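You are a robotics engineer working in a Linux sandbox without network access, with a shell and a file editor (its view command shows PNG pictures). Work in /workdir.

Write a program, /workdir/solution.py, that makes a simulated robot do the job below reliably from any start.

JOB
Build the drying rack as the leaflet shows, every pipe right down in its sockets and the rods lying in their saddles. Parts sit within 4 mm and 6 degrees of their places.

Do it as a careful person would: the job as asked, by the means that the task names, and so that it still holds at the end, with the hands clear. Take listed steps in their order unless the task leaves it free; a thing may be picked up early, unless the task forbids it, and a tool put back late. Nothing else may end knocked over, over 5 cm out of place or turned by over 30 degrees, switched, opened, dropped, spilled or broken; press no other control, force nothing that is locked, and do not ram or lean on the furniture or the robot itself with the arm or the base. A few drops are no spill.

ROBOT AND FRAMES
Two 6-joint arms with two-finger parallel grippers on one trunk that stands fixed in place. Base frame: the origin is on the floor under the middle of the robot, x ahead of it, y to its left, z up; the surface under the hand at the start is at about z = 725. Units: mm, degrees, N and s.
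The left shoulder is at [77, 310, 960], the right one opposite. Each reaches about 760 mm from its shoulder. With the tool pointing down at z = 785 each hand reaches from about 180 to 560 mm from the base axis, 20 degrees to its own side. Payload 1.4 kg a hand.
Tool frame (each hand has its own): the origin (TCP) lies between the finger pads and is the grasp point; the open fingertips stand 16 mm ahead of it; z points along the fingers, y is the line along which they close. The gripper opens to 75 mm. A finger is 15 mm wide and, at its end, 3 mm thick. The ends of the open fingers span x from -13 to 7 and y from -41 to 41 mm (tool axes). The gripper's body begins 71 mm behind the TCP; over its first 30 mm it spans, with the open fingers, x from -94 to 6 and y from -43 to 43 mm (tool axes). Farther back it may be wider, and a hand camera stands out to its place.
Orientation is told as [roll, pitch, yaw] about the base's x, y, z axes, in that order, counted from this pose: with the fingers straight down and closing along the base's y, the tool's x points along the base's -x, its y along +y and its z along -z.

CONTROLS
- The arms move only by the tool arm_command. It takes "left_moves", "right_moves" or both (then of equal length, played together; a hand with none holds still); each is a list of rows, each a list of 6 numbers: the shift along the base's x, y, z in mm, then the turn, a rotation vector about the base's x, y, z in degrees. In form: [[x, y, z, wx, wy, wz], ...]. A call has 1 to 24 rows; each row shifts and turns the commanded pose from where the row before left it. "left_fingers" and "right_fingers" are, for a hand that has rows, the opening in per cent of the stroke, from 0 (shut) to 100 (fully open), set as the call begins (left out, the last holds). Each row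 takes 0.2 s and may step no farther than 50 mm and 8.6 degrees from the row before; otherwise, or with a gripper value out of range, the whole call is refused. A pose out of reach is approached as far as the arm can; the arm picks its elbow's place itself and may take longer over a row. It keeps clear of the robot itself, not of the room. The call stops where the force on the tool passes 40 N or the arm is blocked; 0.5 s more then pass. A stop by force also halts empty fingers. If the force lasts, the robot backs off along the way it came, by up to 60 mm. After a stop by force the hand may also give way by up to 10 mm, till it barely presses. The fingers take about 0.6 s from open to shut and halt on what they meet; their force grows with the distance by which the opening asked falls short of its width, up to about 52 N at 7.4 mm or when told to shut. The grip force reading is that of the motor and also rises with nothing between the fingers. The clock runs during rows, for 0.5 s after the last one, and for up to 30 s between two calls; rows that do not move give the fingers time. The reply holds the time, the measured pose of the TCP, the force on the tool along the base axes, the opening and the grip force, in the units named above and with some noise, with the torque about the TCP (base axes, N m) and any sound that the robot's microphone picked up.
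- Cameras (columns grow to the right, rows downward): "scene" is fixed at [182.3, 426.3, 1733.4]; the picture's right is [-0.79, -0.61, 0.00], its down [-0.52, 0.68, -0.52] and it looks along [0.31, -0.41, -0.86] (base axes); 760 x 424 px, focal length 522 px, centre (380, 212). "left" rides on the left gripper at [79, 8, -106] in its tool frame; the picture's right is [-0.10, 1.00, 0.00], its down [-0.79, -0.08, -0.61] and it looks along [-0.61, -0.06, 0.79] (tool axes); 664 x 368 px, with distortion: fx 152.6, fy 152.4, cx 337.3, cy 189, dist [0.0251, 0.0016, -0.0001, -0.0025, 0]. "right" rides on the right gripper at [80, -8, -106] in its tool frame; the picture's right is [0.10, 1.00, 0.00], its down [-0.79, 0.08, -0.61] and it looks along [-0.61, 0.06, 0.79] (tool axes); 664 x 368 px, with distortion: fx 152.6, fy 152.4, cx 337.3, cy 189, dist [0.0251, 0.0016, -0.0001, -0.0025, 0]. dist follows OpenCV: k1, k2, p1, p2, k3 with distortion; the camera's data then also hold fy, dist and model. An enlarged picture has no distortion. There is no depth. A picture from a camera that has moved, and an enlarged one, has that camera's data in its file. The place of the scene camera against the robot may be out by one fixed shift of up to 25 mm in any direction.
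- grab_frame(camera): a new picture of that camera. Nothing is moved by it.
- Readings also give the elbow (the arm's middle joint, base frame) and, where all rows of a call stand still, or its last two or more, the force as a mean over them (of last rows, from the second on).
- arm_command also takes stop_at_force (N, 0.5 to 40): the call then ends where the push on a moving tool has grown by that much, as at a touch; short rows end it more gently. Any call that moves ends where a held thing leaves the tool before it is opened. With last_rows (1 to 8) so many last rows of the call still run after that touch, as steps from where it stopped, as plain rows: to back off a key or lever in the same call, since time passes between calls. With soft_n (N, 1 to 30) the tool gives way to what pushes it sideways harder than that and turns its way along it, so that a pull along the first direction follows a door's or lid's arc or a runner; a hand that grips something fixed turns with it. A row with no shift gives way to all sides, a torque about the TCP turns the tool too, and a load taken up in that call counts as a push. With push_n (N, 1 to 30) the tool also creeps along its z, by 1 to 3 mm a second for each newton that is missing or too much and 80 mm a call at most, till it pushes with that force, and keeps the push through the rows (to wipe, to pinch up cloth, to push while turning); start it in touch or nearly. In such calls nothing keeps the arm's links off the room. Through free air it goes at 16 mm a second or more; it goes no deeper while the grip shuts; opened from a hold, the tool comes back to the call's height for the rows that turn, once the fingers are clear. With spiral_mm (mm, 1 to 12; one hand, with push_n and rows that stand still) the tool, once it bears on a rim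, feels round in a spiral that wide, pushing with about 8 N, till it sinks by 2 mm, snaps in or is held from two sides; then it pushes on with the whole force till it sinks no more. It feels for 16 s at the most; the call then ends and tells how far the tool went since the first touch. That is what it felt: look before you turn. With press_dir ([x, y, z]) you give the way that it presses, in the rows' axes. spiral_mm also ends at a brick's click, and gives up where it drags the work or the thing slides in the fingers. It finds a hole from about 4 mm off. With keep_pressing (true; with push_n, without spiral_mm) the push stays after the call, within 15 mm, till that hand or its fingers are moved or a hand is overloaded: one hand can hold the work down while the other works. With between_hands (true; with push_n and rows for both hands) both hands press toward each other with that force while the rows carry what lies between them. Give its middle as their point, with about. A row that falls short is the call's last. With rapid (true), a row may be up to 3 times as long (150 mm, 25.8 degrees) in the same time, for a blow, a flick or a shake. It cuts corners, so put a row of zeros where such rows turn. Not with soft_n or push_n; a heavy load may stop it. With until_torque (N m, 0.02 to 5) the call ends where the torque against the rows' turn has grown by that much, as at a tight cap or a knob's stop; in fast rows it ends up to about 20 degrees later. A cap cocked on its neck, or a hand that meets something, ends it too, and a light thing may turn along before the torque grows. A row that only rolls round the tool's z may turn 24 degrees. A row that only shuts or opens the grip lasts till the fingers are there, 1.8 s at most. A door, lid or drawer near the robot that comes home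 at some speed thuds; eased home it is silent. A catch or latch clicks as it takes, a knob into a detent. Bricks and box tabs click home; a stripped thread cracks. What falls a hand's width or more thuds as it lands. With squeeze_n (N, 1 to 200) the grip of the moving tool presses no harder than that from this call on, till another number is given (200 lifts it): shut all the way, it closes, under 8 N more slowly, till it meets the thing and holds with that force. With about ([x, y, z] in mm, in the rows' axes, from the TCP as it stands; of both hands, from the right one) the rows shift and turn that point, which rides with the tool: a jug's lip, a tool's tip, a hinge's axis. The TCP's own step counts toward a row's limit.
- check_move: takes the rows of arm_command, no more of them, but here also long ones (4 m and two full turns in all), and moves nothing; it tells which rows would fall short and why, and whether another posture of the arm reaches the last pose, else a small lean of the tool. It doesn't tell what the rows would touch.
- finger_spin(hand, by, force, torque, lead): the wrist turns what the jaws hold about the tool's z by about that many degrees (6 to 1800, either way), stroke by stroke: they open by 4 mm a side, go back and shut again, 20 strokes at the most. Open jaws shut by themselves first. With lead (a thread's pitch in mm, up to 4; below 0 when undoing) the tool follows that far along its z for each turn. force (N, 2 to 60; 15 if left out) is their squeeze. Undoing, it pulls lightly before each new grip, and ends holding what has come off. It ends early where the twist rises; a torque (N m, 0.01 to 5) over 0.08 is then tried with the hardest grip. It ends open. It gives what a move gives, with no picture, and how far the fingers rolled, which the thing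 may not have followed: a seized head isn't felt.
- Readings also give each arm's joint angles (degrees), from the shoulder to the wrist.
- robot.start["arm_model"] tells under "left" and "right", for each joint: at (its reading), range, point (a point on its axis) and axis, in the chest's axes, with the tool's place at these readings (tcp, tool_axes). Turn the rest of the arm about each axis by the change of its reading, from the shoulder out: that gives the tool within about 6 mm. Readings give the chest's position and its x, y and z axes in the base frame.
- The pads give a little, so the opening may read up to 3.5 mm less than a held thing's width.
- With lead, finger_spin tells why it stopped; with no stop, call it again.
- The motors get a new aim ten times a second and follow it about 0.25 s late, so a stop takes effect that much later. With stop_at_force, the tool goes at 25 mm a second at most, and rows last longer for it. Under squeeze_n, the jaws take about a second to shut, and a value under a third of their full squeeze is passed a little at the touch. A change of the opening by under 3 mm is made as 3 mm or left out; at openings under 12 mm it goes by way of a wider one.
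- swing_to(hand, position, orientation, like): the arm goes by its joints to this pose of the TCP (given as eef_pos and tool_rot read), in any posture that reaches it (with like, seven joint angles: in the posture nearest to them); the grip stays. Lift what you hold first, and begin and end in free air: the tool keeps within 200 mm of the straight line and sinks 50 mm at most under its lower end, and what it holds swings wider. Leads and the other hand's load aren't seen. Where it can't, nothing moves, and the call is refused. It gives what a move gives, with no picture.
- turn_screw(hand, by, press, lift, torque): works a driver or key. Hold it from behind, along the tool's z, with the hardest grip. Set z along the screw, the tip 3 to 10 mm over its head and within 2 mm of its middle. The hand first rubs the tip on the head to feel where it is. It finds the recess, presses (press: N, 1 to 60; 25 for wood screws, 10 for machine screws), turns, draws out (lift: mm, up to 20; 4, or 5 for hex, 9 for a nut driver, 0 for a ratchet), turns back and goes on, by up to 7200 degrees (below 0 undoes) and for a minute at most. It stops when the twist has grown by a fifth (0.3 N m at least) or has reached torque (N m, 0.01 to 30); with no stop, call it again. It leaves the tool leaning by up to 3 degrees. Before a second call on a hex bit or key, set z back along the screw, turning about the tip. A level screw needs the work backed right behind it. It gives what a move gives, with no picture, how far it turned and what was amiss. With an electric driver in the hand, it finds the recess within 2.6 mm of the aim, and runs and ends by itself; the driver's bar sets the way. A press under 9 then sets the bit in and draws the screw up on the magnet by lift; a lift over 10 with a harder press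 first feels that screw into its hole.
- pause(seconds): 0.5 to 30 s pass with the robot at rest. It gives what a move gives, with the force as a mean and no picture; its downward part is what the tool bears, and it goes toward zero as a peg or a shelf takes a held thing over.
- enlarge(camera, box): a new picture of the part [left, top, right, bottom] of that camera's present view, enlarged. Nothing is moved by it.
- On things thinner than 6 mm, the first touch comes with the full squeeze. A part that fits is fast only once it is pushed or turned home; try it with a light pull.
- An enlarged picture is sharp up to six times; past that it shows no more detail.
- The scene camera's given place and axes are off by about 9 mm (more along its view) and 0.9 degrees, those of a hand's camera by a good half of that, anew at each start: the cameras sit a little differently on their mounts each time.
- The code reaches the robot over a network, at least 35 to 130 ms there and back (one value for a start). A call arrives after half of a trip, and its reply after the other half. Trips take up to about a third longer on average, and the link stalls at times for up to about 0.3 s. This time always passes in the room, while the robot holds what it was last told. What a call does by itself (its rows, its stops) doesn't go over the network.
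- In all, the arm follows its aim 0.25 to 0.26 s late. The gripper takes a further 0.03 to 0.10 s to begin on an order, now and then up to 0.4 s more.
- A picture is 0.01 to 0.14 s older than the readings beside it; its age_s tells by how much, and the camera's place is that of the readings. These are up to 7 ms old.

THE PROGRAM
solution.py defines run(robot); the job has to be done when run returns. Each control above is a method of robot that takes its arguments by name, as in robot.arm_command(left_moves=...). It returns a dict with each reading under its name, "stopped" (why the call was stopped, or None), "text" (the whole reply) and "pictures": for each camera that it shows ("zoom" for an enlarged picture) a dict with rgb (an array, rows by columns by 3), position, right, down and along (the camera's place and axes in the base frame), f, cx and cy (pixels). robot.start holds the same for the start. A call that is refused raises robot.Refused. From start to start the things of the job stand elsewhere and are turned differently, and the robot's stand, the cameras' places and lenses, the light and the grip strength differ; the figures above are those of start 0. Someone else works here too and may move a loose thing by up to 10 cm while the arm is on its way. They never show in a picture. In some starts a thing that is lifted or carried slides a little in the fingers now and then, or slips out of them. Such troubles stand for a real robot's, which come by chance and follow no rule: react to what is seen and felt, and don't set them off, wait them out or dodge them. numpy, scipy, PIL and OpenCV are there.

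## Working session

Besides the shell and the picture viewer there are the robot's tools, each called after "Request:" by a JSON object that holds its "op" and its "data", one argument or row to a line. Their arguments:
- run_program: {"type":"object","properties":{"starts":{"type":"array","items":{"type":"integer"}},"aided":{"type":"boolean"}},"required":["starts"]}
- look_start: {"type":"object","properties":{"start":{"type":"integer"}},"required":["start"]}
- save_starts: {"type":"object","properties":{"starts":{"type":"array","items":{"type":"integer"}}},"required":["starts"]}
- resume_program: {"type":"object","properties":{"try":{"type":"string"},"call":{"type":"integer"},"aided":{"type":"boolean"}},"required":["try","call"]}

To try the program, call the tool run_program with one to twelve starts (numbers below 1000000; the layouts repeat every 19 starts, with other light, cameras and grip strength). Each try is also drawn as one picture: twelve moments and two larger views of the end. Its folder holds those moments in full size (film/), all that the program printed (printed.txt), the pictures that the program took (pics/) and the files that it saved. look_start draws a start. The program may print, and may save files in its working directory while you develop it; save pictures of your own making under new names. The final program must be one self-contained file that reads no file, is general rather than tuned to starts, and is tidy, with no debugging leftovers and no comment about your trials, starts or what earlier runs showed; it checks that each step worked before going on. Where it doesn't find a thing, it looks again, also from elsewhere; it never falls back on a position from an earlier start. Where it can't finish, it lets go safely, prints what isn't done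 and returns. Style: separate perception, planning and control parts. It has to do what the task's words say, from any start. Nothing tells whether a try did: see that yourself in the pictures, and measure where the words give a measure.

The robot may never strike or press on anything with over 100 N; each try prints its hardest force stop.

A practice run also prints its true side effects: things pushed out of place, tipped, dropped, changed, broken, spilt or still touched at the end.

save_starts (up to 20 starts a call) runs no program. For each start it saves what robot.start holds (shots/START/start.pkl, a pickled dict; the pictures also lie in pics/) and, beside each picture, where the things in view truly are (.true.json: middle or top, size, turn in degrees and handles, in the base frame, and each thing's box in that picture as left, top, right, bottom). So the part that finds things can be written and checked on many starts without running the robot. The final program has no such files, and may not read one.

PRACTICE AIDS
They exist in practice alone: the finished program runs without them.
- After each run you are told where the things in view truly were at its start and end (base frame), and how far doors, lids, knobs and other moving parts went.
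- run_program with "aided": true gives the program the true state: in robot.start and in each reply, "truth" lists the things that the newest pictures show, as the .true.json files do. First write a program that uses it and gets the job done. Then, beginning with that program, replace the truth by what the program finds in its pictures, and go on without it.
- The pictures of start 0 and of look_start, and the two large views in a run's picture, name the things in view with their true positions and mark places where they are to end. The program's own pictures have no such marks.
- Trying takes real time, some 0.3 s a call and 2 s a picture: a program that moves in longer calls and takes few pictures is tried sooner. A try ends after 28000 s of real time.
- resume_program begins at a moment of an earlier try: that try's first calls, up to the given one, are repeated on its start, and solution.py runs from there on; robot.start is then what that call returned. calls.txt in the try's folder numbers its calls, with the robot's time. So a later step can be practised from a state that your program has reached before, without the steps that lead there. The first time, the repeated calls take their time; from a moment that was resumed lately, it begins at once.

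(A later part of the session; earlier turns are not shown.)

Request:
{"op": "run_program", "data": {
  "starts": [228,229,230,234,235,237,239,241,242,243,244,245]
}}

```text
start 228: the program ran to its end; ended at 1121 s after 690 calls; force stops 1, the hardest at 40 N; side effects: none; picture: runs/027_start228/film.png
truly, at the start (base frame, mm): drying rack base middle [531.0, -54.0, 745.0], turned -154.0 degrees; long pipe middle [588.0, 212.0, 794.0], turned -92.0 degrees; long pipe middle [587.0, 156.0, 794.0], turned -92.0 degrees; long pipe middle [648.0, 210.0, 794.0], turned -92.0 degrees; long pipe middle [647.0, 154.0, 794.0], turned -92.0 degrees; tee rail middle [524.0, 314.0, 750.0], turned 100.0 degrees; drying rod middle [494.0, -259.0, 748.0], turned 1.0 degrees; tee rail middle [539.0, 436.0, 750.0], turned 57.0 degrees; drying rod middle [495.0, -299.0, 748.0], turned 1.0 degrees; short pipe middle [469.0, 215.0, 779.0], turned -92.0 degrees; short pipe middle [467.0, 159.0, 779.0], turned -92.0 degrees; short pipe middle [528.0, 214.0, 779.0], turned -92.0 degrees; short pipe middle [527.0, 158.0, 779.0], turned -92.0 degrees; elbow rail middle [441.0, -449.0, 750.0], turned -88.0 degrees; drying rod middle [496.0, -339.0, 748.0], turned 1.0 degrees; elbow rail middle [551.0, -555.0, 750.0], turned 113.0 degrees
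truly, at the end (base frame, mm): drying rack base middle [531.0, -54.0, 745.0], turned -154.0 degrees; long pipe middle [603.0, 70.0, 802.0], turned -84.0 degrees; long pipe middle [674.0, -74.0, 802.0], turned -132.0 degrees; long pipe middle [388.0, -35.0, 802.0], turned -131.0 degrees; long pipe middle [458.0, -179.0, 803.0], turned -174.0 degrees; tee rail middle [423.0, -107.0, 865.0], turned 26.0 degrees; drying rod middle [550.0, -90.0, 972.0], turned 26.0 degrees; tee rail middle [639.0, -2.0, 865.0], turned 26.0 degrees; drying rod middle [517.0, -17.0, 972.0], turned 25.0 degrees; short pipe middle [458.0, -178.0, 907.0], turned 176.0 degrees; short pipe middle [674.0, -74.0, 906.0], turned -151.0 degrees; short pipe middle [387.0, -35.0, 907.0], turned -42.0 degrees; short pipe middle [604.0, 70.0, 906.0], turned -175.0 degrees; elbow rail middle [639.0, -2.0, 954.0], turned -154.0 degrees; drying rod middle [516.0, -17.0, 883.0], turned 26.0 degrees; elbow rail middle [422.0, -106.0, 954.0], turned -154.0 degrees
[102] Trouble: stopped in row 13 (left hand): the force on the tool passed its limit at 40 N (the readings are from after the stop); the commanded pose is now the measured one.
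[690] The rack is built.

start 229: the program ran to its end; ended at 966 s after 584 calls; force stops 0; side effects: none; picture: runs/027_start229/film.png
truly, at the start (base frame, mm): drying rack base middle [507.0, 4.0, 745.0], turned -90.0 degrees; long pipe middle [449.0, 260.0, 794.0], turned -95.0 degrees; long pipe middle [445.0, 204.0, 794.0], turned -95.0 degrees; long pipe middle [509.0, 255.0, 794.0], turned -95.0 degrees; long pipe middle [504.0, 199.0, 794.0], turned -95.0 degrees; tee rail middle [337.0, 331.0, 750.0], turned -94.0 degrees; drying rod middle [381.0, -207.0, 748.0], turned 0.0 degrees; tee rail middle [329.0, 476.0, 750.0], turned -107.0 degrees; drying rod middle [381.0, -247.0, 748.0], turned 0.0 degrees; short pipe middle [330.0, 270.0, 779.0], turned -95.0 degrees; short pipe middle [325.0, 214.0, 779.0], turned -95.0 degrees; short pipe middle [389.0, 265.0, 779.0], turned -95.0 degrees; short pipe middle [385.0, 209.0, 779.0], turned -95.0 degrees; elbow rail middle [496.0, -502.0, 750.0], turned -85.0 degrees; drying rod middle [381.0, -287.0, 748.0], turned 0.0 degrees; elbow rail middle [465.0, -406.0, 750.0], turned -105.0 degrees
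truly, at the end (base frame, mm): drying rack base middle [507.0, 4.0, 745.0], turned -90.0 degrees; long pipe middle [428.0, -117.0, 802.0], turned -68.0 degrees; long pipe middle [588.0, -115.0, 802.0], turned 172.0 degrees; long pipe middle [426.0, 123.0, 802.0], turned 70.0 degrees; long pipe middle [586.0, 125.0, 802.0], turned -179.0 degrees; tee rail middle [506.0, 124.0, 865.0], turned -89.0 degrees; drying rod middle [547.0, 5.0, 883.0], turned 90.0 degrees; tee rail middle [508.0, -116.0, 865.0], turned -89.0 degrees; drying rod middle [467.0, 2.0, 883.0], turned 91.0 degrees; short pipe middle [426.0, 123.0, 906.0], turned 151.0 degrees; short pipe middle [429.0, -117.0, 907.0], turned -42.0 degrees; short pipe middle [586.0, 125.0, 906.0], turned -30.0 degrees; short pipe middle [589.0, -116.0, 906.0], turned -141.0 degrees; elbow rail middle [509.0, -116.0, 954.0], turned -89.0 degrees; drying rod middle [468.0, 5.0, 972.0], turned 91.0 degrees; elbow rail middle [506.0, 124.0, 954.0], turned -89.0 degrees
[584] The rack is built.

start 230: the program ran to its end; ended at 1073 s after 622 calls; force stops 0; side effects: none; picture: runs/027_start230/film.png
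truly, at the start (base frame, mm): drying rack base middle [471.0, 25.0, 745.0], turned -3.0 degrees; long pipe middle [521.0, 297.0, 794.0], turned -73.0 degrees; long pipe middle [537.0, 243.0, 794.0], turned -73.0 degrees; long pipe middle [578.0, 315.0, 794.0], turned -73.0 degrees; long pipe middle [595.0, 261.0, 794.0], turned -73.0 degrees; tee rail middle [440.0, 412.0, 750.0], turned -86.0 degrees; drying rod middle [474.0, -141.0, 748.0], turned 3.0 degrees; tee rail middle [434.0, 533.0, 750.0], turned -123.0 degrees; drying rod middle [476.0, -181.0, 748.0], turned 3.0 degrees; short pipe middle [406.0, 261.0, 779.0], turned -73.0 degrees; short pipe middle [423.0, 208.0, 779.0], turned -73.0 degrees; short pipe middle [463.0, 279.0, 779.0], turned -73.0 degrees; short pipe middle [480.0, 225.0, 779.0], turned -73.0 degrees; elbow rail middle [438.0, -325.0, 750.0], turned -93.0 degrees; drying rod middle [478.0, -221.0, 748.0], turned 3.0 degrees; elbow rail middle [528.0, -407.0, 750.0], turned -95.0 degrees
truly, at the end (base frame, mm): drying rack base middle [471.0, 25.0, 745.0], turned -3.0 degrees; long pipe middle [596.0, 99.0, 803.0], turned -72.0 degrees; long pipe middle [587.0, -61.0, 803.0], turned -143.0 degrees; long pipe middle [347.0, -48.0, 803.0], turned 156.0 degrees; long pipe middle [356.0, 112.0, 803.0], turned 168.0 degrees; tee rail middle [351.0, 32.0, 865.0], turned 177.0 degrees; drying rod middle [469.0, -15.0, 972.0], turned -3.0 degrees; tee rail middle [591.0, 19.0, 865.0], turned 177.0 degrees; drying rod middle [472.0, 65.0, 972.0], turned -3.0 degrees; short pipe middle [354.0, 112.0, 907.0], turned 117.0 degrees; short pipe middle [346.0, -48.0, 907.0], turned 56.0 degrees; short pipe middle [587.0, -61.0, 907.0],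 turned -34.0 degrees; short pipe middle [596.0, 99.0, 907.0], turned -2.0 degrees; elbow rail middle [592.0, 18.0, 954.0], turned -4.0 degrees; drying rod middle [469.0, -14.0, 883.0], turned -3.0 degrees; elbow rail middle [350.0, 32.0, 954.0], turned -3.0 degrees
[622] The rack is built.

start 234: the program ran to its end; ended at 1040 s after 646 calls; force stops 0; side effects: none; picture: runs/027_start234/film.png
truly, at the start (base frame, mm): drying rack base middle [569.0, 196.0, 745.0], turned -4.0 degrees; long pipe middle [535.0, 412.0, 794.0], turned -90.0 degrees; long pipe middle [535.0, 356.0, 794.0], turned -90.0 degrees; long pipe middle [595.0, 412.0, 794.0], turned -90.0 degrees; long pipe middle [595.0, 356.0, 794.0], turned -90.0 degrees; tee rail middle [555.0, 480.0, 750.0], turned -82.0 degrees; drying rod middle [411.0, 0.0, 748.0], turned -4.0 degrees; tee rail middle [531.0, 561.0, 750.0], turned -89.0 degrees; drying rod middle [409.0, -40.0, 748.0], turned -4.0 degrees; short pipe middle [415.0, 413.0, 779.0], turned -90.0 degrees; short pipe middle [415.0, 357.0, 779.0], turned -90.0 degrees; short pipe middle [475.0, 413.0, 779.0], turned -90.0 degrees; short pipe middle [475.0, 357.0, 779.0], turned -90.0 degrees; elbow rail middle [444.0, -254.0, 750.0], turned -75.0 degrees; drying rod middle [406.0, -80.0, 748.0], turned -4.0 degrees; elbow rail middle [525.0, -391.0, 750.0], turned -112.0 degrees
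truly, at the end (base frame, mm): drying rack base middle [569.0, 196.0, 745.0], turned -4.0 degrees; long pipe middle [683.0, 108.0, 802.0], turned -94.0 degrees; long pipe middle [443.0, 125.0, 802.0], turned 86.0 degrees; long pipe middle [694.0, 267.0, 802.0], turned -72.0 degrees; long pipe middle [455.0, 285.0, 802.0], turned 177.0 degrees; tee rail middle [449.0, 205.0, 865.0], turned 176.0 degrees; drying rod middle [568.0, 156.0, 883.0], turned -4.0 degrees; tee rail middle [689.0, 187.0, 865.0], turned 176.0 degrees; drying rod middle [574.0, 236.0, 883.0], turned -4.0 degrees; short pipe middle [683.0, 108.0, 906.0], turned -69.0 degrees; short pipe middle [443.0, 125.0, 906.0], turned -132.0 degrees; short pipe middle [695.0, 267.0, 906.0], turned -62.0 degrees; short pipe middle [454.0, 285.0, 906.0], turned -154.0 degrees; elbow rail middle [449.0, 205.0, 954.0], turned -4.0 degrees; drying rod middle [566.0, 156.0, 972.0], turned -4.0 degrees; elbow rail middle [689.0, 187.0, 954.0], turned -4.0 degrees
[646] The rack is built.

start 235: the program ran to its end; ended at 1093 s after 643 calls; force stops 0; side effects: none; picture: runs/027_start235/film.png
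truly, at the start (base frame, mm): drying rack base middle [436.0, 97.0, 745.0], turned -85.0 degrees; long pipe middle [508.0, 373.0, 794.0], turned -90.0 degrees; long pipe middle [509.0, 317.0, 794.0], turned -90.0 degrees; long pipe middle [568.0, 374.0, 794.0], turned -90.0 degrees; long pipe middle [569.0, 318.0, 794.0], turned -90.0 degrees; tee rail middle [386.0, 453.0, 750.0], turned -86.0 degrees; drying rod middle [441.0, -117.0, 748.0], turned -7.0 degrees; tee rail middle [447.0, 551.0, 750.0], turned 71.0 degrees; drying rod middle [436.0, -156.0, 748.0], turned -7.0 degrees; short pipe middle [388.0, 372.0, 779.0], turned -90.0 degrees; short pipe middle [389.0, 316.0, 779.0], turned -90.0 degrees; short pipe middle [448.0, 373.0, 779.0], turned -90.0 degrees; short pipe middle [449.0, 317.0, 779.0], turned -90.0 degrees; elbow rail middle [370.0, -330.0, 750.0], turned -87.0 degrees; drying rod middle [431.0, -196.0, 748.0], turned -7.0 degrees; elbow rail middle [409.0, -422.0, 750.0], turned 109.0 degrees
truly, at the end (base frame, mm): drying rack base middle [436.0, 97.0, 745.0], turned -85.0 degrees; long pipe middle [505.0, 223.0, 802.0], turned 65.0 degrees; long pipe middle [526.0, -16.0, 802.0], turned -165.0 degrees; long pipe middle [346.0, 209.0, 802.0], turned -25.0 degrees; long pipe middle [367.0, -30.0, 802.0], turned 146.0 degrees; tee rail middle [425.0, 216.0, 865.0], turned -85.0 degrees; drying rod middle [475.0, 101.0, 883.0], turned -85.0 degrees; tee rail middle [447.0, -23.0, 865.0], turned 95.0 degrees; drying rod middle [396.0, 95.0, 972.0], turned 95.0 degrees; short pipe middle [367.0, -29.0, 906.0], turned -33.0 degrees; short pipe middle [345.0, 209.0, 906.0], turned 164.0 degrees; short pipe middle [527.0, -16.0, 906.0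], turned -56.0 degrees; short pipe middle [505.0, 223.0, 906.0], turned 15.0 degrees; elbow rail middle [447.0, -23.0, 954.0], turned -85.0 degrees; drying rod middle [396.0, 95.0, 883.0], turned 95.0 degrees; elbow rail middle [425.0, 216.0, 954.0], turned 95.0 degrees
[643] The rack is built.

start 237: the program ran to its end; ended at 1111 s after 632 calls; force stops 0; side effects: none; picture: runs/027_start237/film.png
truly, at the start (base frame, mm): drying rack base middle [483.0, 98.0, 745.0], turned -80.0 degrees; long pipe middle [480.0, 388.0, 794.0], turned -88.0 degrees; long pipe middle [482.0, 332.0, 794.0], turned -88.0 degrees; long pipe middle [540.0, 390.0, 794.0], turned -88.0 degrees; long pipe middle [542.0, 334.0, 794.0], turned -88.0 degrees; tee rail middle [258.0, 374.0, 750.0], turned 9.0 degrees; drying rod middle [480.0, -102.0, 748.0], turned 0.0 degrees; tee rail middle [472.0, 465.0, 750.0], turned 83.0 degrees; drying rod middle [480.0, -142.0, 748.0], turned 0.0 degrees; short pipe middle [360.0, 383.0, 779.0], turned -88.0 degrees; short pipe middle [362.0, 327.0, 779.0], turned -88.0 degrees; short pipe middle [420.0, 386.0, 779.0], turned -88.0 degrees; short pipe middle [422.0, 330.0, 779.0], turned -88.0 degrees; elbow rail middle [471.0, -312.0, 750.0], turned 63.0 degrees; drying rod middle [480.0, -182.0, 748.0], turned 0.0 degrees; elbow rail middle [485.0, -433.0, 750.0], turned -75.0 degrees
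truly, at the end (base frame, mm): drying rack base middle [483.0, 98.0, 745.0], turned -80.0 degrees; long pipe middle [541.0, 230.0, 802.0], turned -108.0 degrees; long pipe middle [583.0, -7.0, 802.0], turned 170.0 degrees; long pipe middle [425.0, -35.0, 802.0], turned 180.0 degrees; long pipe middle [383.0, 201.0, 802.0], turned 9.0 degrees; tee rail middle [462.0, 215.0, 865.0], turned -80.0 degrees; drying rod middle [444.0, 92.0, 972.0], turned 100.0 degrees; tee rail middle [504.0, -21.0, 865.0], turned 100.0 degrees; drying rod middle [523.0, 105.0, 883.0], turned 100.0 degrees; short pipe middle [426.0, -34.0, 906.0], turned -50.0 degrees; short pipe middle [383.0, 201.0, 906.0], turned 161.0 degrees; short pipe middle [584.0, -7.0, 906.0], turned -51.0 degrees; short pipe middle [540.0, 229.0, 906.0], turned -19.0 degrees; elbow rail middle [505.0, -20.0, 954.0], turned 100.0 degrees; drying rod middle [444.0, 90.0, 883.0], turned 100.0 degrees; elbow rail middle [462.0, 215.0, 954.0], turned -80.0 degrees
[632] The rack is built.

start 239: the program ran to its end; ended at 1450 s after 810 calls; force stops 0; side effects: none; picture: runs/027_start239/film.png
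truly, at the start (base frame, mm): drying rack base middle [526.0, -31.0, 745.0], turned 10.0 degrees; long pipe middle [634.0, 253.0, 794.0], turned -99.0 degrees; long pipe middle [625.0, 198.0, 794.0], turned -99.0 degrees; long pipe middle [693.0, 244.0, 794.0], turned -99.0 degrees; long pipe middle [684.0, 188.0, 794.0], turned -99.0 degrees; tee rail middle [544.0, 332.0, 750.0], turned -91.0 degrees; drying rod middle [515.0, -200.0, 748.0], turned 0.0 degrees; tee rail middle [420.0, 467.0, 750.0], turned -132.0 degrees; drying rod middle [515.0, -240.0, 748.0], turned 0.0 degrees; short pipe middle [515.0, 273.0, 779.0], turned -99.0 degrees; short pipe middle [506.0, 218.0, 779.0], turned -99.0 degrees; short pipe middle [575.0, 263.0, 779.0], turned -99.0 degrees; short pipe middle [566.0, 208.0, 779.0], turned -99.0 degrees; elbow rail middle [531.0, -385.0, 750.0], turned -86.0 degrees; drying rod middle [515.0, -280.0, 748.0], turned 0.0 degrees; elbow rail middle [427.0, -515.0, 750.0], turned 111.0 degrees
truly, at the end (base frame, mm): drying rack base middle [526.0, -31.0, 745.0], turned 10.0 degrees; long pipe middle [630.0, 68.0, 802.0], turned -87.0 degrees; long pipe middle [658.0, -90.0, 802.0], turned -143.0 degrees; long pipe middle [421.0, -131.0, 803.0], turned -171.0 degrees; long pipe middle [394.0, 27.0, 803.0], turned 158.0 degrees; tee rail middle [407.0, -52.0, 865.0], turned -170.0 degrees; drying rod middle [519.0, 8.0, 883.0], turned 10.0 degrees; tee rail middle [644.0, -11.0, 865.0], turned -170.0 degrees; drying rod middle [533.0, -71.0, 883.0], turned 10.0 degrees; short pipe middle [421.0, -131.0, 907.0], turned 150.0 degrees; short pipe middle [657.0, -89.0, 906.0], turned -110.0 degrees; short pipe middle [394.0, 27.0,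 907.0], turned 150.0 degrees; short pipe middle [630.0, 68.0, 906.0], turned -150.0 degrees; elbow rail middle [408.0, -51.0, 954.0], turned 10.0 degrees; drying rod middle [530.0, -71.0, 972.0], turned 10.0 degrees; elbow rail middle [643.0, -11.0, 954.0], turned -170.0 degrees
[421] Trouble: the rod does not sit right.
[810] The rack is built.

start 241: the program ran to its end; ended at 1016 s after 625 calls; force stops 0; side effects: none; picture: runs/027_start241/film.png
truly, at the start (base frame, mm): drying rack base middle [450.0, 127.0, 745.0], turned 4.0 degrees; long pipe middle [491.0, 364.0, 794.0], turned -90.0 degrees; long pipe middle [491.0, 308.0, 794.0], turned -90.0 degrees; long pipe middle [551.0, 363.0, 794.0], turned -90.0 degrees; long pipe middle [551.0, 307.0, 794.0], turned -90.0 degrees; tee rail middle [480.0, 440.0, 750.0], turned 81.0 degrees; drying rod middle [504.0, -100.0, 748.0], turned 8.0 degrees; tee rail middle [504.0, 546.0, 750.0], turned 92.0 degrees; drying rod middle [510.0, -140.0, 748.0], turned 8.0 degrees; short pipe middle [371.0, 364.0, 779.0], turned -90.0 degrees; short pipe middle [371.0, 308.0, 779.0], turned -90.0 degrees; short pipe middle [431.0, 364.0, 779.0], turned -90.0 degrees; short pipe middle [431.0, 308.0, 779.0], turned -90.0 degrees; elbow rail middle [437.0, -422.0, 750.0], turned 93.0 degrees; drying rod middle [515.0, -179.0, 748.0], turned 8.0 degrees; elbow rail middle [477.0, -368.0, 750.0], turned -93.0 degrees
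truly, at the end (base frame, mm): drying rack base middle [450.0, 127.0, 745.0], turned 4.0 degrees; long pipe middle [575.0, 56.0, 802.0], turned -76.0 degrees; long pipe middle [336.0, 38.0, 802.0], turned 143.0 degrees; long pipe middle [564.0, 215.0, 802.0], turned -106.0 degrees; long pipe middle [324.0, 198.0, 802.0], turned -47.0 degrees; tee rail middle [330.0, 118.0, 865.0], turned 4.0 degrees; drying rod middle [447.0, 166.0, 883.0], turned 4.0 degrees; tee rail middle [570.0, 135.0, 865.0], turned 4.0 degrees; drying rod middle [445.0, 166.0, 972.0], turned 4.0 degrees; short pipe middle [336.0, 38.0, 906.0], turned -56.0 degrees; short pipe middle [325.0, 198.0, 906.0], turned -86.0 degrees; short pipe middle [564.0, 215.0, 906.0], turned 174.0 degrees; short pipe middle [576.0, 55.0, 906.0], turned -35.0 degrees; elbow rail middle [330.0, 118.0, 954.0], turned -176.0 degrees; drying rod middle [453.0, 87.0, 883.0], turned 4.0 degrees; elbow rail middle [570.0, 135.0, 954.0], turned 4.0 degrees
[625] The rack is built.

start 242: the program ran to its end; ended at 1140 s after 712 calls; force stops 0; side effects: none; picture: runs/027_start242/film.png
truly, at the start (base frame, mm): drying rack base middle [374.0, 30.0, 745.0], turned -16.0 degrees; long pipe middle [390.0, 318.0, 794.0], turned -74.0 degrees; long pipe middle [406.0, 264.0, 794.0], turned -74.0 degrees; long pipe middle [448.0, 335.0, 794.0], turned -74.0 degrees; long pipe middle [463.0, 281.0, 794.0], turned -74.0 degrees; tee rail middle [316.0, 541.0, 750.0], turned -76.0 degrees; drying rod middle [359.0, -154.0, 748.0], turned -1.0 degrees; tee rail middle [274.0, 447.0, 750.0], turned 81.0 degrees; drying rod middle [359.0, -194.0, 748.0], turned -1.0 degrees; short pipe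 middle [275.0, 284.0, 779.0], turned -74.0 degrees; short pipe middle [291.0, 230.0, 779.0], turned -74.0 degrees; short pipe middle [332.0, 301.0, 779.0], turned -74.0 degrees; short pipe middle [348.0, 247.0, 779.0], turned -74.0 degrees; elbow rail middle [332.0, -351.0, 750.0], turned -90.0 degrees; drying rod middle [358.0, -234.0, 748.0], turned -1.0 degrees; elbow rail middle [424.0, -447.0, 750.0], turned 55.0 degrees
truly, at the end (base frame, mm): drying rack base middle [374.0, 30.0, 745.0], turned -16.0 degrees; long pipe middle [281.0, 141.0, 802.0], turned 154.0 degrees; long pipe middle [236.0, -13.0, 802.0], turned 52.0 degrees; long pipe middle [511.0, 73.0, 802.0], turned -16.0 degrees; long pipe middle [467.0, -80.0, 802.0], turned -37.0 degrees; tee rail middle [258.0, 64.0, 865.0], turned 164.0 degrees; drying rod middle [387.0, 68.0, 883.0], turned -16.0 degrees; tee rail middle [489.0, -4.0, 865.0], turned 164.0 degrees; drying rod middle [362.0, -8.0, 883.0], turned -16.0 degrees; short pipe middle [281.0, 141.0, 906.0], turned -26.0 degrees; short pipe middle [236.0, -13.0, 906.0], turned -26.0 degrees; short pipe middle [511.0, 74.0, 906.0], turned -174.0 degrees; short pipe middle [467.0, -80.0, 906.0], turned -27.0 degrees; elbow rail middle [258.0, 64.0, 954.0], turned -16.0 degrees; drying rod middle [387.0, 69.0, 972.0], turned -16.0 degrees; elbow rail middle [489.0, -4.0, 954.0], turned 164.0 degrees
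[389] Trouble: the rod does not sit right.
[712] The rack is built.

start 243: the program ran to its end; ended at 2084 s after 859 calls; force stops 0; side effects: rack short post1 is still touched; picture: runs/027_start243/film.png
truly, at the start (base frame, mm): drying rack base middle [351.0, 105.0, 745.0], turned -9.0 degrees; long pipe middle [402.0, 360.0, 794.0], turned -85.0 degrees; long pipe middle [406.0, 305.0, 794.0], turned -85.0 degrees; long pipe middle [462.0, 365.0, 794.0], turned -85.0 degrees; long pipe middle [466.0, 309.0, 794.0], turned -85.0 degrees; tee rail middle [366.0, 425.0, 750.0], turned -89.0 degrees; drying rod middle [314.0, -98.0, 748.0], turned 2.0 degrees; tee rail middle [413.0, 573.0, 750.0], turned 180.0 degrees; drying rod middle [316.0, -138.0, 748.0], turned 2.0 degrees; short pipe middle [282.0, 351.0, 779.0], turned -85.0 degrees; short pipe middle [287.0, 295.0, 779.0], turned -85.0 degrees; short pipe middle [342.0, 356.0, 779.0], turned -85.0 degrees; short pipe middle [347.0, 300.0, 779.0], turned -85.0 degrees; elbow rail middle [328.0, -277.0, 750.0], turned -88.0 degrees; drying rod middle [317.0, -178.0, 748.0], turned 2.0 degrees; elbow rail middle [390.0, -368.0, 750.0], turned 109.0 degrees
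truly, at the end (base frame, mm): drying rack base middle [331.0, 128.0, 745.0], turned 5.0 degrees; long pipe middle [217.0, 38.0, 803.0], turned -179.0 degrees; long pipe middle [203.0, 197.0, 803.0], turned -174.0 degrees; long pipe middle [458.0, 59.0, 802.0], turned 35.0 degrees; long pipe middle [393.0, 210.0, 769.0], turned -65.0 degrees; tee rail middle [209.0, 117.0, 865.0], turned -175.0 degrees; drying rod middle [280.0, 149.0, 835.0], turned -7.0 degrees; tee rail middle [339.0, 121.0, 760.0], turned -171.0 degrees; drying rod middle [309.0, 64.0, 828.0], turned -9.0 degrees; short pipe middle [215.0, 37.0, 907.0], turned -55.0 degrees; short pipe middle [180.0, 505.0, 1027.0], turned -53.0 degrees; short pipe middle [281.0, 190.0, 757.0], turned -173.0 degrees; short pipe middle [301.0, 37.0, 757.0], turned 96.0 degrees; elbow rail middle [328.0, -277.0, 750.0], turned -88.0 degrees; drying rod middle [317.0, -178.0, 748.0], turned 2.0 degrees; elbow rail middle [390.0, -368.0, 750.0], turned 109.0 degrees
[245] Trouble: a joint could not be seen.
[436] Trouble: stopped in row 12 (left hand): the held thing left the tool; the commanded pose is now the measured one.
[453] Trouble: the short pipe is not where it should be.
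raise KeyError('cap')
                                                                                          ^^^^^^^^^^^^^^^^^^^^^
KeyError: 'cap'

start 244: the program ran to its end; ended at 1425 s after 837 calls; force stops 0; side effects: none; picture: runs/027_start244/film.png
truly, at the start (base frame, mm): drying rack base middle [562.0, 67.0, 745.0], turned -89.0 degrees; long pipe middle [618.0, 333.0, 794.0], turned -97.0 degrees; long pipe middle [612.0, 278.0, 794.0], turned -97.0 degrees; long pipe middle [678.0, 326.0, 794.0], turned -97.0 degrees; long pipe middle [671.0, 270.0, 794.0], turned -97.0 degrees; tee rail middle [354.0, 164.0, 750.0], turned -15.0 degrees; drying rod middle [446.0, -125.0, 735.0], turned 1.0 degrees; tee rail middle [474.0, 463.0, 750.0], turned -83.0 degrees; drying rod middle [510.0, -190.0, 748.0], turned 1.0 degrees; short pipe middle [499.0, 348.0, 779.0], turned -97.0 degrees; short pipe middle [492.0, 292.0, 779.0], turned -97.0 degrees; short pipe middle [559.0, 340.0, 779.0], turned -97.0 degrees; short pipe middle [552.0, 285.0, 779.0], turned -97.0 degrees; elbow rail middle [497.0, -322.0, 750.0], turned -87.0 degrees; drying rod middle [511.0, -230.0, 748.0], turned 1.0 degrees; elbow rail middle [574.0, -461.0, 750.0], turned 43.0 degrees
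truly, at the end (base frame, mm): drying rack base middle [562.0, 67.0, 745.0], turned -89.0 degrees; long pipe middle [644.0, -52.0, 802.0], turned -97.0 degrees; long pipe middle [639.0, 188.0, 802.0], turned -59.0 degrees; long pipe middle [479.0, 185.0, 802.0], turned -179.0 degrees; long pipe middle [484.0, -55.0, 802.0], turned -170.0 degrees; tee rail middle [565.0, -53.0, 865.0], turned -89.0 degrees; drying rod middle [522.0, 65.0, 972.0], turned 92.0 degrees; tee rail middle [558.0, 187.0, 865.0], turned -89.0 degrees; drying rod middle [602.0, 64.0, 972.0], turned 92.0 degrees; short pipe middle [645.0, -52.0, 906.0], turned -94.0 degrees; short pipe middle [485.0, -54.0, 906.0], turned 176.0 degrees; short pipe middle [638.0, 188.0, 906.0], turned -62.0 degrees; short pipe middle [478.0, 185.0, 906.0], turned 42.0 degrees; elbow rail middle [565.0, -53.0, 954.0], turned -89.0 degrees; drying rod middle [522.0, 65.0, 883.0], turned 92.0 degrees; elbow rail middle [558.0, 186.0, 954.0], turned 91.0 degrees
[239] Trouble: the rod has moved.
[625] Trouble: the elbow rail is not where it should be.
[732] Trouble: the hand did not get round the rod.
[837] The rack is built.

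start 245: the program ran to its end; ended at 1198 s after 701 calls; force stops 0; side effects: none; picture: runs/027_start245/film.png
truly, at the start (base frame, mm): drying rack base middle [556.0, 81.0, 745.0], turned -17.0 degrees; long pipe middle [565.0, 333.0, 794.0], turned -90.0 degrees; long pipe middle [565.0, 277.0, 794.0], turned -90.0 degrees; long pipe middle [625.0, 333.0, 794.0], turned -90.0 degrees; long pipe middle [625.0, 277.0, 794.0], turned -90.0 degrees; tee rail middle [589.0, 418.0, 750.0], turned -92.0 degrees; drying rod middle [527.0, -136.0, 748.0], turned 8.0 degrees; tee rail middle [525.0, 521.0, 750.0], turned 62.0 degrees; drying rod middle [532.0, -175.0, 748.0], turned 8.0 degrees; short pipe middle [445.0, 333.0, 779.0], turned -90.0 degrees; short pipe middle [445.0, 277.0, 779.0], turned -90.0 degrees; short pipe middle [505.0, 333.0, 779.0], turned -90.0 degrees; short pipe middle [505.0, 277.0, 779.0], turned -90.0 degrees; elbow rail middle [677.0, -368.0, 750.0], turned 89.0 degrees; drying rod middle [537.0, -215.0, 748.0], turned 8.0 degrees; elbow rail middle [479.0, -398.0, 750.0], turned 8.0 degrees
truly, at the end (base frame, mm): drying rack base middle [556.0, 81.0, 745.0], turned -17.0 degrees; long pipe middle [648.0, -30.0, 802.0], turned -86.0 degrees; long pipe middle [418.0, 39.0, 803.0], turned 139.0 degrees; long pipe middle [694.0, 123.0, 802.0], turned -86.0 degrees; long pipe middle [465.0, 193.0, 803.0], turned -55.0 degrees; tee rail middle [441.0, 116.0, 865.0], turned 163.0 degrees; drying rod middle [544.0, 43.0, 883.0], turned -17.0 degrees; tee rail middle [671.0, 46.0, 865.0], turned -17.0 degrees; drying rod middle [544.0, 44.0, 972.0], turned -17.0 degrees; short pipe middle [694.0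, 123.0, 906.0], turned -39.0 degrees; short pipe middle [648.0, -30.0, 906.0], turned -128.0 degrees; short pipe middle [418.0, 40.0, 907.0], turned 163.0 degrees; short pipe middle [464.0, 193.0, 907.0], turned -129.0 degrees; elbow rail middle [671.0, 46.0, 954.0], turned 163.0 degrees; drying rod middle [569.0, 119.0, 883.0], turned -17.0 degrees; elbow rail middle [441.0, 117.0, 954.0], turned 163.0 degrees
[701] The rack is built.
```

```bash
cd /workdir; cp -r src bak/src10b
grep -n "PICK\|INSERT\|Trouble\|STOPPED\|SOUND\|TEXT\|SETDOWN" runs/027_start243/log.txt | sed -n '9,48p' | cut -c1-150
```

```text
221:[161 331s] PICK left tee rail#19 [410.4 573.7 747.1] lean 10 grip [-3. -0.  1.] 
229:[173 354s] INSERT left tee rail [-120.    0.  137.] [469.1  86.7 862. ]
250:[190 385s] PICK left tee rail#20 [364.1 426.3 746.8] lean 0 grip [-3.  0.  1.] 
257:[202 406s] INSERT left tee rail [120.   0. 137.] [232.  123.2 862. ]
280:[219 432s] PICK left rod#21 [315.2 -97.9 749.2] lean 10 grip [-3. -0.  8.] 
287:[231 454s] INSERT left rod [  0. -40. 158.] [356.7 144.4 883. ]
311:[245 473s] PRINT Trouble: a joint could not be seen.
336:[251 487s] INSERT left rod [  0. -40. 158.] [356.7 144.5 883. ]
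373:[273 523s] PICK right rod#24 [ 316.2 -137.6  748.6] lean 0 grip [-3. -0.  8.] 
383:[288 550s] INSERT right rod [  0.  40. 158.] [344.   65.4 883. ]
455:[319 599s] PICK left short pipe#15 [345.2 300.  779.8] lean 20 grip [-3. -0.  1.] 
463:[331 621s] INSERT left short pipe [-120.    80.   181.5] [456.6   7.6 906.5]
493:[354 658s] PICK left short pipe#16 [340.8 356.  779.7] lean 10 grip [-4.8 -0.  11.3] 
503:[369 682s] INSERT left short pipe [-120.   -80.   181.5] [481.  165.7 906.5]
531:[392 716s] PICK left short pipe#14 [280.6 351.1 779.8] lean 20 grip [-10.   -0.   20.3] 
538:[404 737s] INSERT left short pipe [120.   80.  181.5] [219.3  44.3 906.5]
567:[424 767s] PICK left short pipe#13 [285.1 295.2 779.8] lean 20 grip [-3.  0.  1.] 
574:[435 786s] INSERT left short pipe [120.  -80.  181.5] [243.8 202.5 906.5]
575:[436 789s] TEXT heard: thud
576:[436 789s] TEXT stopped in row 12 (left hand): the held thing left the tool; the commanded pose is now the measured one
577:[436 789s] STOPPED time_s: 788.9 left_eef_pos: [272.1, 260.9, 979.8] left_tool_rot: [-1.6, 11.2, -24.5] left_force: [1.1, -0.8, 0.9] left_torque: 
578:[436 789s] PRINT Trouble: stopped in row 12 (left hand): the held thing left the tool; the commanded pose is now the measured one.
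627:[447 808s] PICK left short pipe#15 [457.1   7.3 906.8] lean 20 grip [-3. -0.  1.] seated
634:[453 826s] PRINT Trouble: the short pipe is not where it should be.
740:[537 1079s] PICK left short pipe#13 [350.3 249.6 736.5] lean 31 grip [-12.1  -0.    2.7] 
743:[543 1099s] TEXT the left forearm leant on something, up to 5 N
746:[545 1101s] TEXT the left forearm leant on something, up to 6 N
747:[546 1103s] TEXT the left forearm leant on something, up to 4 N
749:[547 1104s] TEXT the left forearm leant on something, up to 4 N
751:[548 1106s] TEXT the left forearm leant on something, up to 4 N
758:[554 1115s] INSERT left short pipe [-120.    80.   181.5] [495.4  15.1 906.6]
763:[559 1127s] PRINT Trouble: a joint could not be seen.
804:[571 1155s] PRINT Trouble: the tee rail is not where it should be.
904:[626 1288s] TEXT right hand out of reach, approached as far as the arm can: row 16 (row 16: the arm can't take that pose from this posture; short 
905:[626 1288s] PRINT Trouble: a pose was out of reach.
950:[635 1305s] PRINT Trouble: the long pipe is not where it should be.
1300:[770 1764s] PRINT Trouble: the tee rail is not where it should be.
1522:[828 2001s] PRINT Trouble: the rod does not sit right.
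1572:[839 2023s] PRINT Trouble: the long pipe is not where it should be.
```

View /workdir/runs/027_start243/film.png

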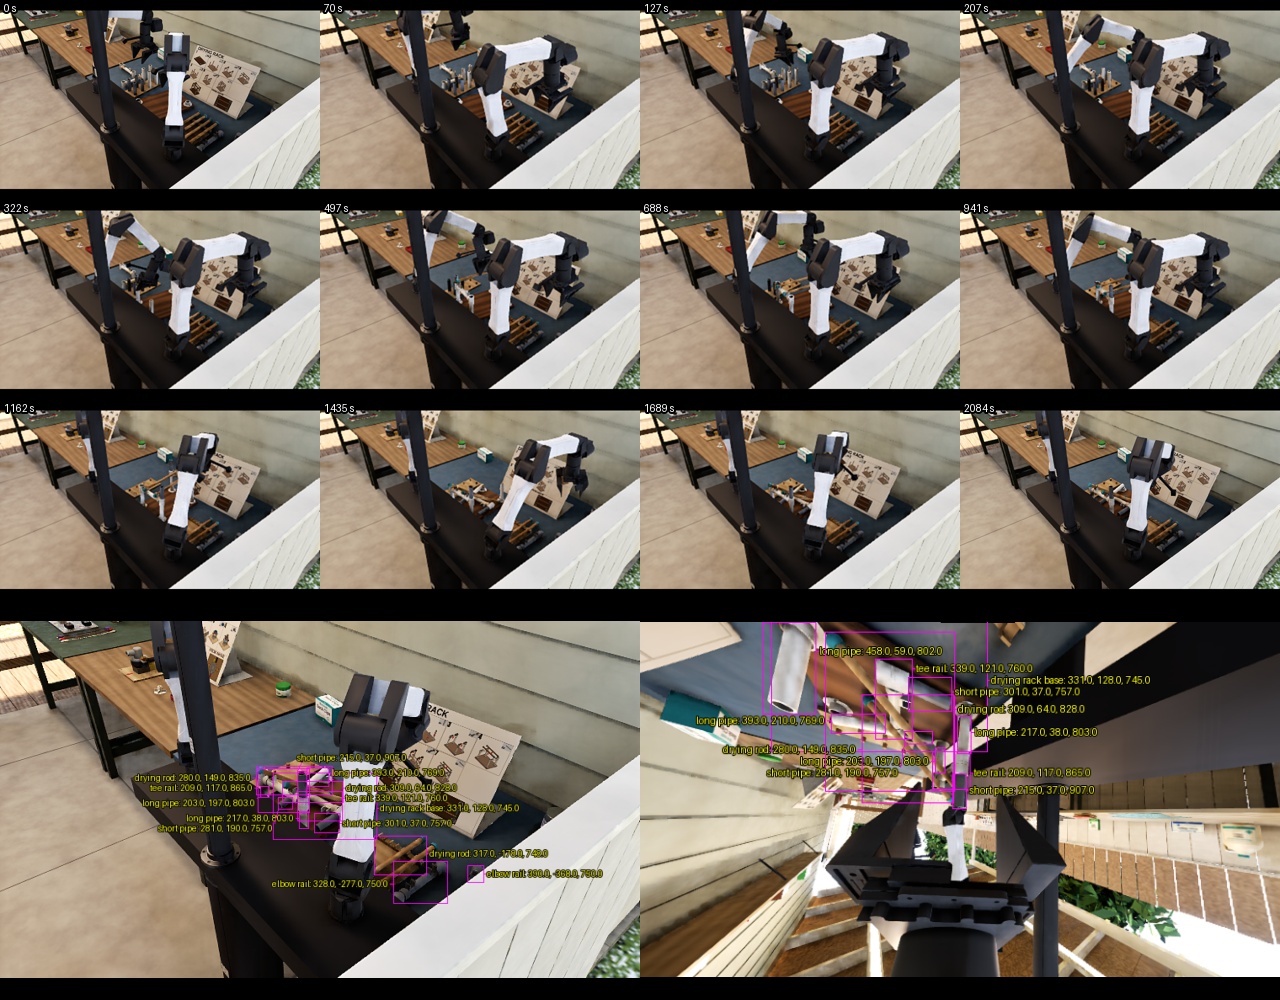

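```bash
cd /workdir; sed -n '567,640p' runs/027_start243/log.txt | grep -v "pulse\| v[0-9]* . f.*\(long\|rod\|tee\|block\|elbow\|base\)\|settle" | cut -c1-170; echo ...; sed -n '736,765p' runs/027_start243/log.txt | cut -c1-150; grep -n "CONFIRM" runs/027_start243/log.txt | sed -n 1,14p | cut -c1-130
```

```text
[424 767s] PICK left short pipe#13 [285.1 295.2 779.8] lean 20 grip [-3.  0.  1.] 
[427 777s]   felt [0.46 1.08 0.7  0.76 0.76 0.64]
[428 777s]    v112 l f734 short pipe#13 s0.80 w0.71 n188 sh0.91 z1.7 d[-0.9  0.8  0.6  0.5  0.4 -0. ]
[430 778s]    v113 l f636 short pipe#13 s0.77 w0.68 n186 sh0.90 z0.5 d[ 0.1  0.2 -0.2  0.   0.1  0. ]
[431 780s]   trim 0.6 -> 0.6 in 0
[435 786s]    v114 l f739 short pipe#13 s0.67 w0.61 n125 sh0.61 z0.6 d[-0.4 -0.1 -0.1 -0.1 -0.1 -0. ]
[435 786s]   picked w 20.2 [-3.4 -0.1  0.2]
[435 786s] INSERT left short pipe [120.  -80.  181.5] [243.8 202.5 906.5]
[436 789s] TEXT heard: thud
[436 789s] TEXT stopped in row 12 (left hand): the held thing left the tool; the commanded pose is now the measured one
[436 789s] STOPPED time_s: 788.9 left_eef_pos: [272.1, 260.9, 979.8] left_tool_rot: [-1.6, 11.2, -24.5] left_force: [1.1, -0.8, 0.9] left_torque: [-0.02, 0.0, -0.01] left
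[436 789s] PRINT Trouble: stopped in row 12 (left hand): the held thing left the tool; the commanded pose is now the measured one.
[436 789s] RECOVER Stopped('stopped in row 12 (left hand): the held thing left the tool; the commanded pose is now the measured one') 39, in go     arm.travel(corners, **
[436 789s]    FORGET short pipe#13 [275.1 265.  982.7]
[438 792s] SEARCH short pipe [275.1 265.  725. ]
[440 794s] CONFIRM? short pipe#13 [348.2 249.7 740.1] [ 1.  -0.2 -0. ]
[442 800s]    v116 l f320 short pipe#13 s0.67 w0.33 n61 sh1.00 z0.7 d[ 4.3 -0.7 -9.1 -0.  -0.1 -0.3]
[442 800s]    v116 NEW short pipe#13 s0.67 w0.33 [352.5 249.  731. ]
[444 805s]    v117 l f306 short pipe#13 s0.58 w0.58 n40 sh1.00 z2.0 d[-1.7  0.7  5.7 -0.3 -1.   0.3]
[444 805s] CONFIRMED True [350.8 249.6 736.5] [ 1.  -0.2 -0. ] [0. 0. 1.]
[446 808s]    v118 l f292 short pipe#13 s0.45 w0.39 n29 sh0.50 z0.2 d[-0.   0.1 -0.2 -0.   0.   0.1]
[446 808s]    v118 l f292 short pipe#13? s0.52 w0.49 n28 sh0.48 z0.2 d[-1.5  0.2 -0.   0.  -0.1  0.6]
[447 808s]    v119 l f278 short pipe#16 s0.57 w0.45 n44 sh0.76 z0.5 d[ 0.   0.2 -0.6 -0.  -0.   0. ]
[447 808s]    v119 l f278 short pipe#16? s0.58 w0.45 n44 sh0.76 z0.3 d[-0.3  0.5 -0.6  0.3  0.3 -0. ]
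[447 808s]    v119 l f278 short pipe#15 s0.63 w0.52 n43 sh0.74 z0.4 d[-0.  -0.2 -0.6  0.  -0.  -0. ]
[447 808s]    v119 l f278 short pipe#14 s0.68 w0.50 n52 sh0.76 z1.1 d[-0.4 -0.4 -0.3  0.1 -0.1  0. ]
[447 808s]   SEATED left NNNNTTTTTTT [-0.7  0.3  0.3  0.2 -0.4] [ 0.2  0.   0.5  0.  -0.3]
[447 808s] PICK left short pipe#15 [457.1   7.3 906.8] lean 20 grip [-3. -0.  1.] seated
[450 823s]   felt [0.44 1.55 1.1  0.93 0.65 0.49]
[451 823s]    v120 l f723 short pipe#15 s0.22 w0.17 n138 sh0.67 z4.8 d[-6.2  2.1  0.2  0.1  0.6  0. ]
[451 823s]    v120 l f723 short pipe#15? s0.42 w0.20 n164 sh0.83 z3.9 d[-8.1 -4.  -0.2  6.9 -1.7 -0. ]
[453 826s]    v121 l f744 short pipe#15 s0.13 w0.12 n184 sh0.89 z2.4 d[-0.8 -2.  -0.3 -0.2  0.2  0.1]
[453 826s]    v121 l f744 short pipe#15? s0.73 w0.56 n101 sh0.51 z4.2 d[-4.7  7.2 -0.2  6.5 -4.5 -0.8]
[453 826s]    FORGET short pipe#15 [450.2   3.8 906.8]
[453 826s] PRINT Trouble: the short pipe is not where it should be.
[453 826s] RECOVER Lost('the short pipe is not where it should be')   File "solution.py", line 2236, in fetch     self.worker.pick(self.arms[move.side], move.part, move.g
[454 827s] SEARCH short pipe [450.2   3.8 725. ]
...
[531 1060s]    FORGET short pipe#22 [ 366.9 -375.3  750.3]
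[531 1060s] CONFIRMED False [ 366.9 -375.3  750.3] [-0.9 -0.3  0.1] [0.1 0.  1. ]
[534 1069s]    v152 l f219 base s0.71 w0.71 n21 sh0.08 z1.0 d[-1.7  2.2 -1.4  0.1  0.2  0.4]
[534 1069s]    v152 l f219 block s0.94 w0.94 n10 sh0.29 z0.8 d[ 1.1  1.  -0.2  0.1 -0.1  0.1]
[537 1079s] PICK left short pipe#13 [350.3 249.6 736.5] lean 31 grip [-12.1  -0.    2.7] 
[541 1097s]   felt [0.54 1.61 0.6  0.68 0.77 0.59]
[542 1097s]    v154 l f489 short pipe#13 s0.83 w0.60 n122 sh1.00 z1.1 d[-1.1 -0.1 -0.7  0.   0.3 -0.4]
[543 1099s] TEXT the left forearm leant on something, up to 5 N
[544 1099s]    v155 l f461 short pipe#13 s0.76 w0.45 n128 sh1.00 z2.2 d[ 0.1 -1.4  0.4  0.1  0.4 -0.1]
[544 1099s]    v155 l f461 short pipe#13? s0.77 w0.46 n128 sh1.00 z0.8 d[ 0.2 -1.4  0.4  0.2  0.6 -0.1]
[545 1101s] TEXT the left forearm leant on something, up to 6 N
[546 1103s] TEXT the left forearm leant on something, up to 4 N
[546 1103s]       pulse [ 0.37  0.49  0.   -0.25 -0.21  0.  ] [-0.1  -0.13 -0.03  0.17 -0.05 -0.09] [343.1 253.7 749.2] [-0.6, 0.4, 0.4]
[547 1104s] TEXT the left forearm leant on something, up to 4 N
[547 1104s]       pulse [ 0.42  0.64  0.   -0.39 -0.22  0.1 ] [ 0.02  0.27 -0.49  0.52 -0.09  0.02] [343.3 253.3 749.8] [-0.3, 0.6, 2.0]
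[548 1106s] TEXT the left forearm leant on something, up to 4 N
[548 1106s]       pulse [ 0.39  0.73  0.   -0.43 -0.17  0.  ] [-0.03  0.15 -0.19  0.25 -0.07 -0.02] [343.2 253.3 749.9] [0.2, 2.4, 2.1]
[549 1108s]       pulse [ 0.4   0.72  0.   -0.49 -0.14  0.  ] [ 0.02  0.15 -0.26  0.31  0.    0.02] [343.2 253.1 750.2] [0.3, 1.3, 3.1]
[550 1110s]       pulse [ 0.39  0.76  0.   -0.53 -0.12  0.  ] [-0.01 -0.   -0.01  0.02 -0.09 -0.01] [343.2 252.9 750.3] [0.7, 1.0, 3.4]
[550 1110s]   trim 2.7 -> 2.8 in 5
[554 1115s]    v156 l f523 short pipe#13 s0.73 w0.73 n61 sh0.40 z1.2 d[ 0.  -0.1 -0.3  0.1  0.8 -0.5]
[554 1115s]   picked w 19.7 [-13.8  -0.    7.9]
[554 1115s] INSERT left short pipe [-120.    80.   181.5] [495.4  15.1 906.6]
[558 1127s]   felt [0.42 1.4  1.01 0.96 0.96 0.53]
[559 1127s]    v157 l f374 tee rail#19 s0.25 w0.25 n144 sh0.41 z1.1 d[ 3.7  2.  -0.2 -0.2  0.1  0. ]
[559 1127s]    v157 l f374 tee rail#19? s0.26 w0.24 n150 sh0.42 z1.0 d[ 2.4  1.8  0.2 -0.7  0.1 -1.8]
[559 1127s]    v157 l f374 short pipe#13 s0.85 w0.79 n46 sh0.40 z0.7 d[ 0.   0.1 -0.2  0.2 -0.3 -0. ]
[559 1127s] PRINT Trouble: a joint could not be seen.
[559 1127s] RECOVER Failed('a joint could not be seen')   File "solution.py", line 2245, in fit     seat = worker.insert(arm, place, found[1]).seat() 
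[565 1144s]    v158 r f303 base s0.63 w0.50 n141 sh0.53 z1.3 d[-1.4  2.5  0.6  0.4  0.2  1. ]
584:[440 794s] CONFIRM? short pipe#13 [348.2 249.7 740.1] [ 1.  -0.2 -0. ]
590:[444 805s] CONFIRMED True [350.8 249.6 736.5] [ 1.  -0.2 -0. ] [0. 0. 1.]
670:[468 881s] CONFIRM? short pipe#22 [ 382.  -369.3  750.2] [-0.9 -0.4 -0.1]
674:[472 893s] CONFIRMED False [ 382.  -369.3  750.2] [-0.9 -0.4 -0.1] [-0.1 -0.   1. ]
685:[482 928s] CONFIRM? short pipe#22 [518.3  91.5 748.9] [-0.1 -1.  -0. ]
692:[489 949s] CONFIRMED False [518.3  91.5 748.9] [-0.1 -1.  -0. ] [-0. -0.  1.]
701:[496 970s] CONFIRM? short pipe#22 [519.3  82.8 747. ] [-0.1 -1.  -0. ]
711:[507 999s] CONFIRMED False [519.3  82.8 747. ] [-0.1 -1.  -0. ] [-0. -0.  1.]
716:[511 1010s] CONFIRM? short pipe#22 [ 430.4 -351.6  776.9] [-0.1  0.   1. ]
720:[515 1021s] CONFIRMED False [ 430.4 -351.6  776.9] [-0.1  0.   1. ] [1.  0.  0.1]
721:[515 1021s] CONFIRM? short pipe#22 [ 461.3 -337.9  779.3] [-0.2 -0.   1. ]
729:[521 1034s] CONFIRMED False [ 459.9 -342.   754.2] [-0.2 -0.1  1. ] [ 1.  -0.   0.2]
733:[527 1050s] CONFIRM? short pipe#22 [ 366.9 -375.3  750.3] [-0.9 -0.3  0.1]
737:[531 1060s] CONFIRMED False [ 366.9 -375.3  750.3] [-0.9 -0.3  0.1] [0.1 0.  1. ]
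```

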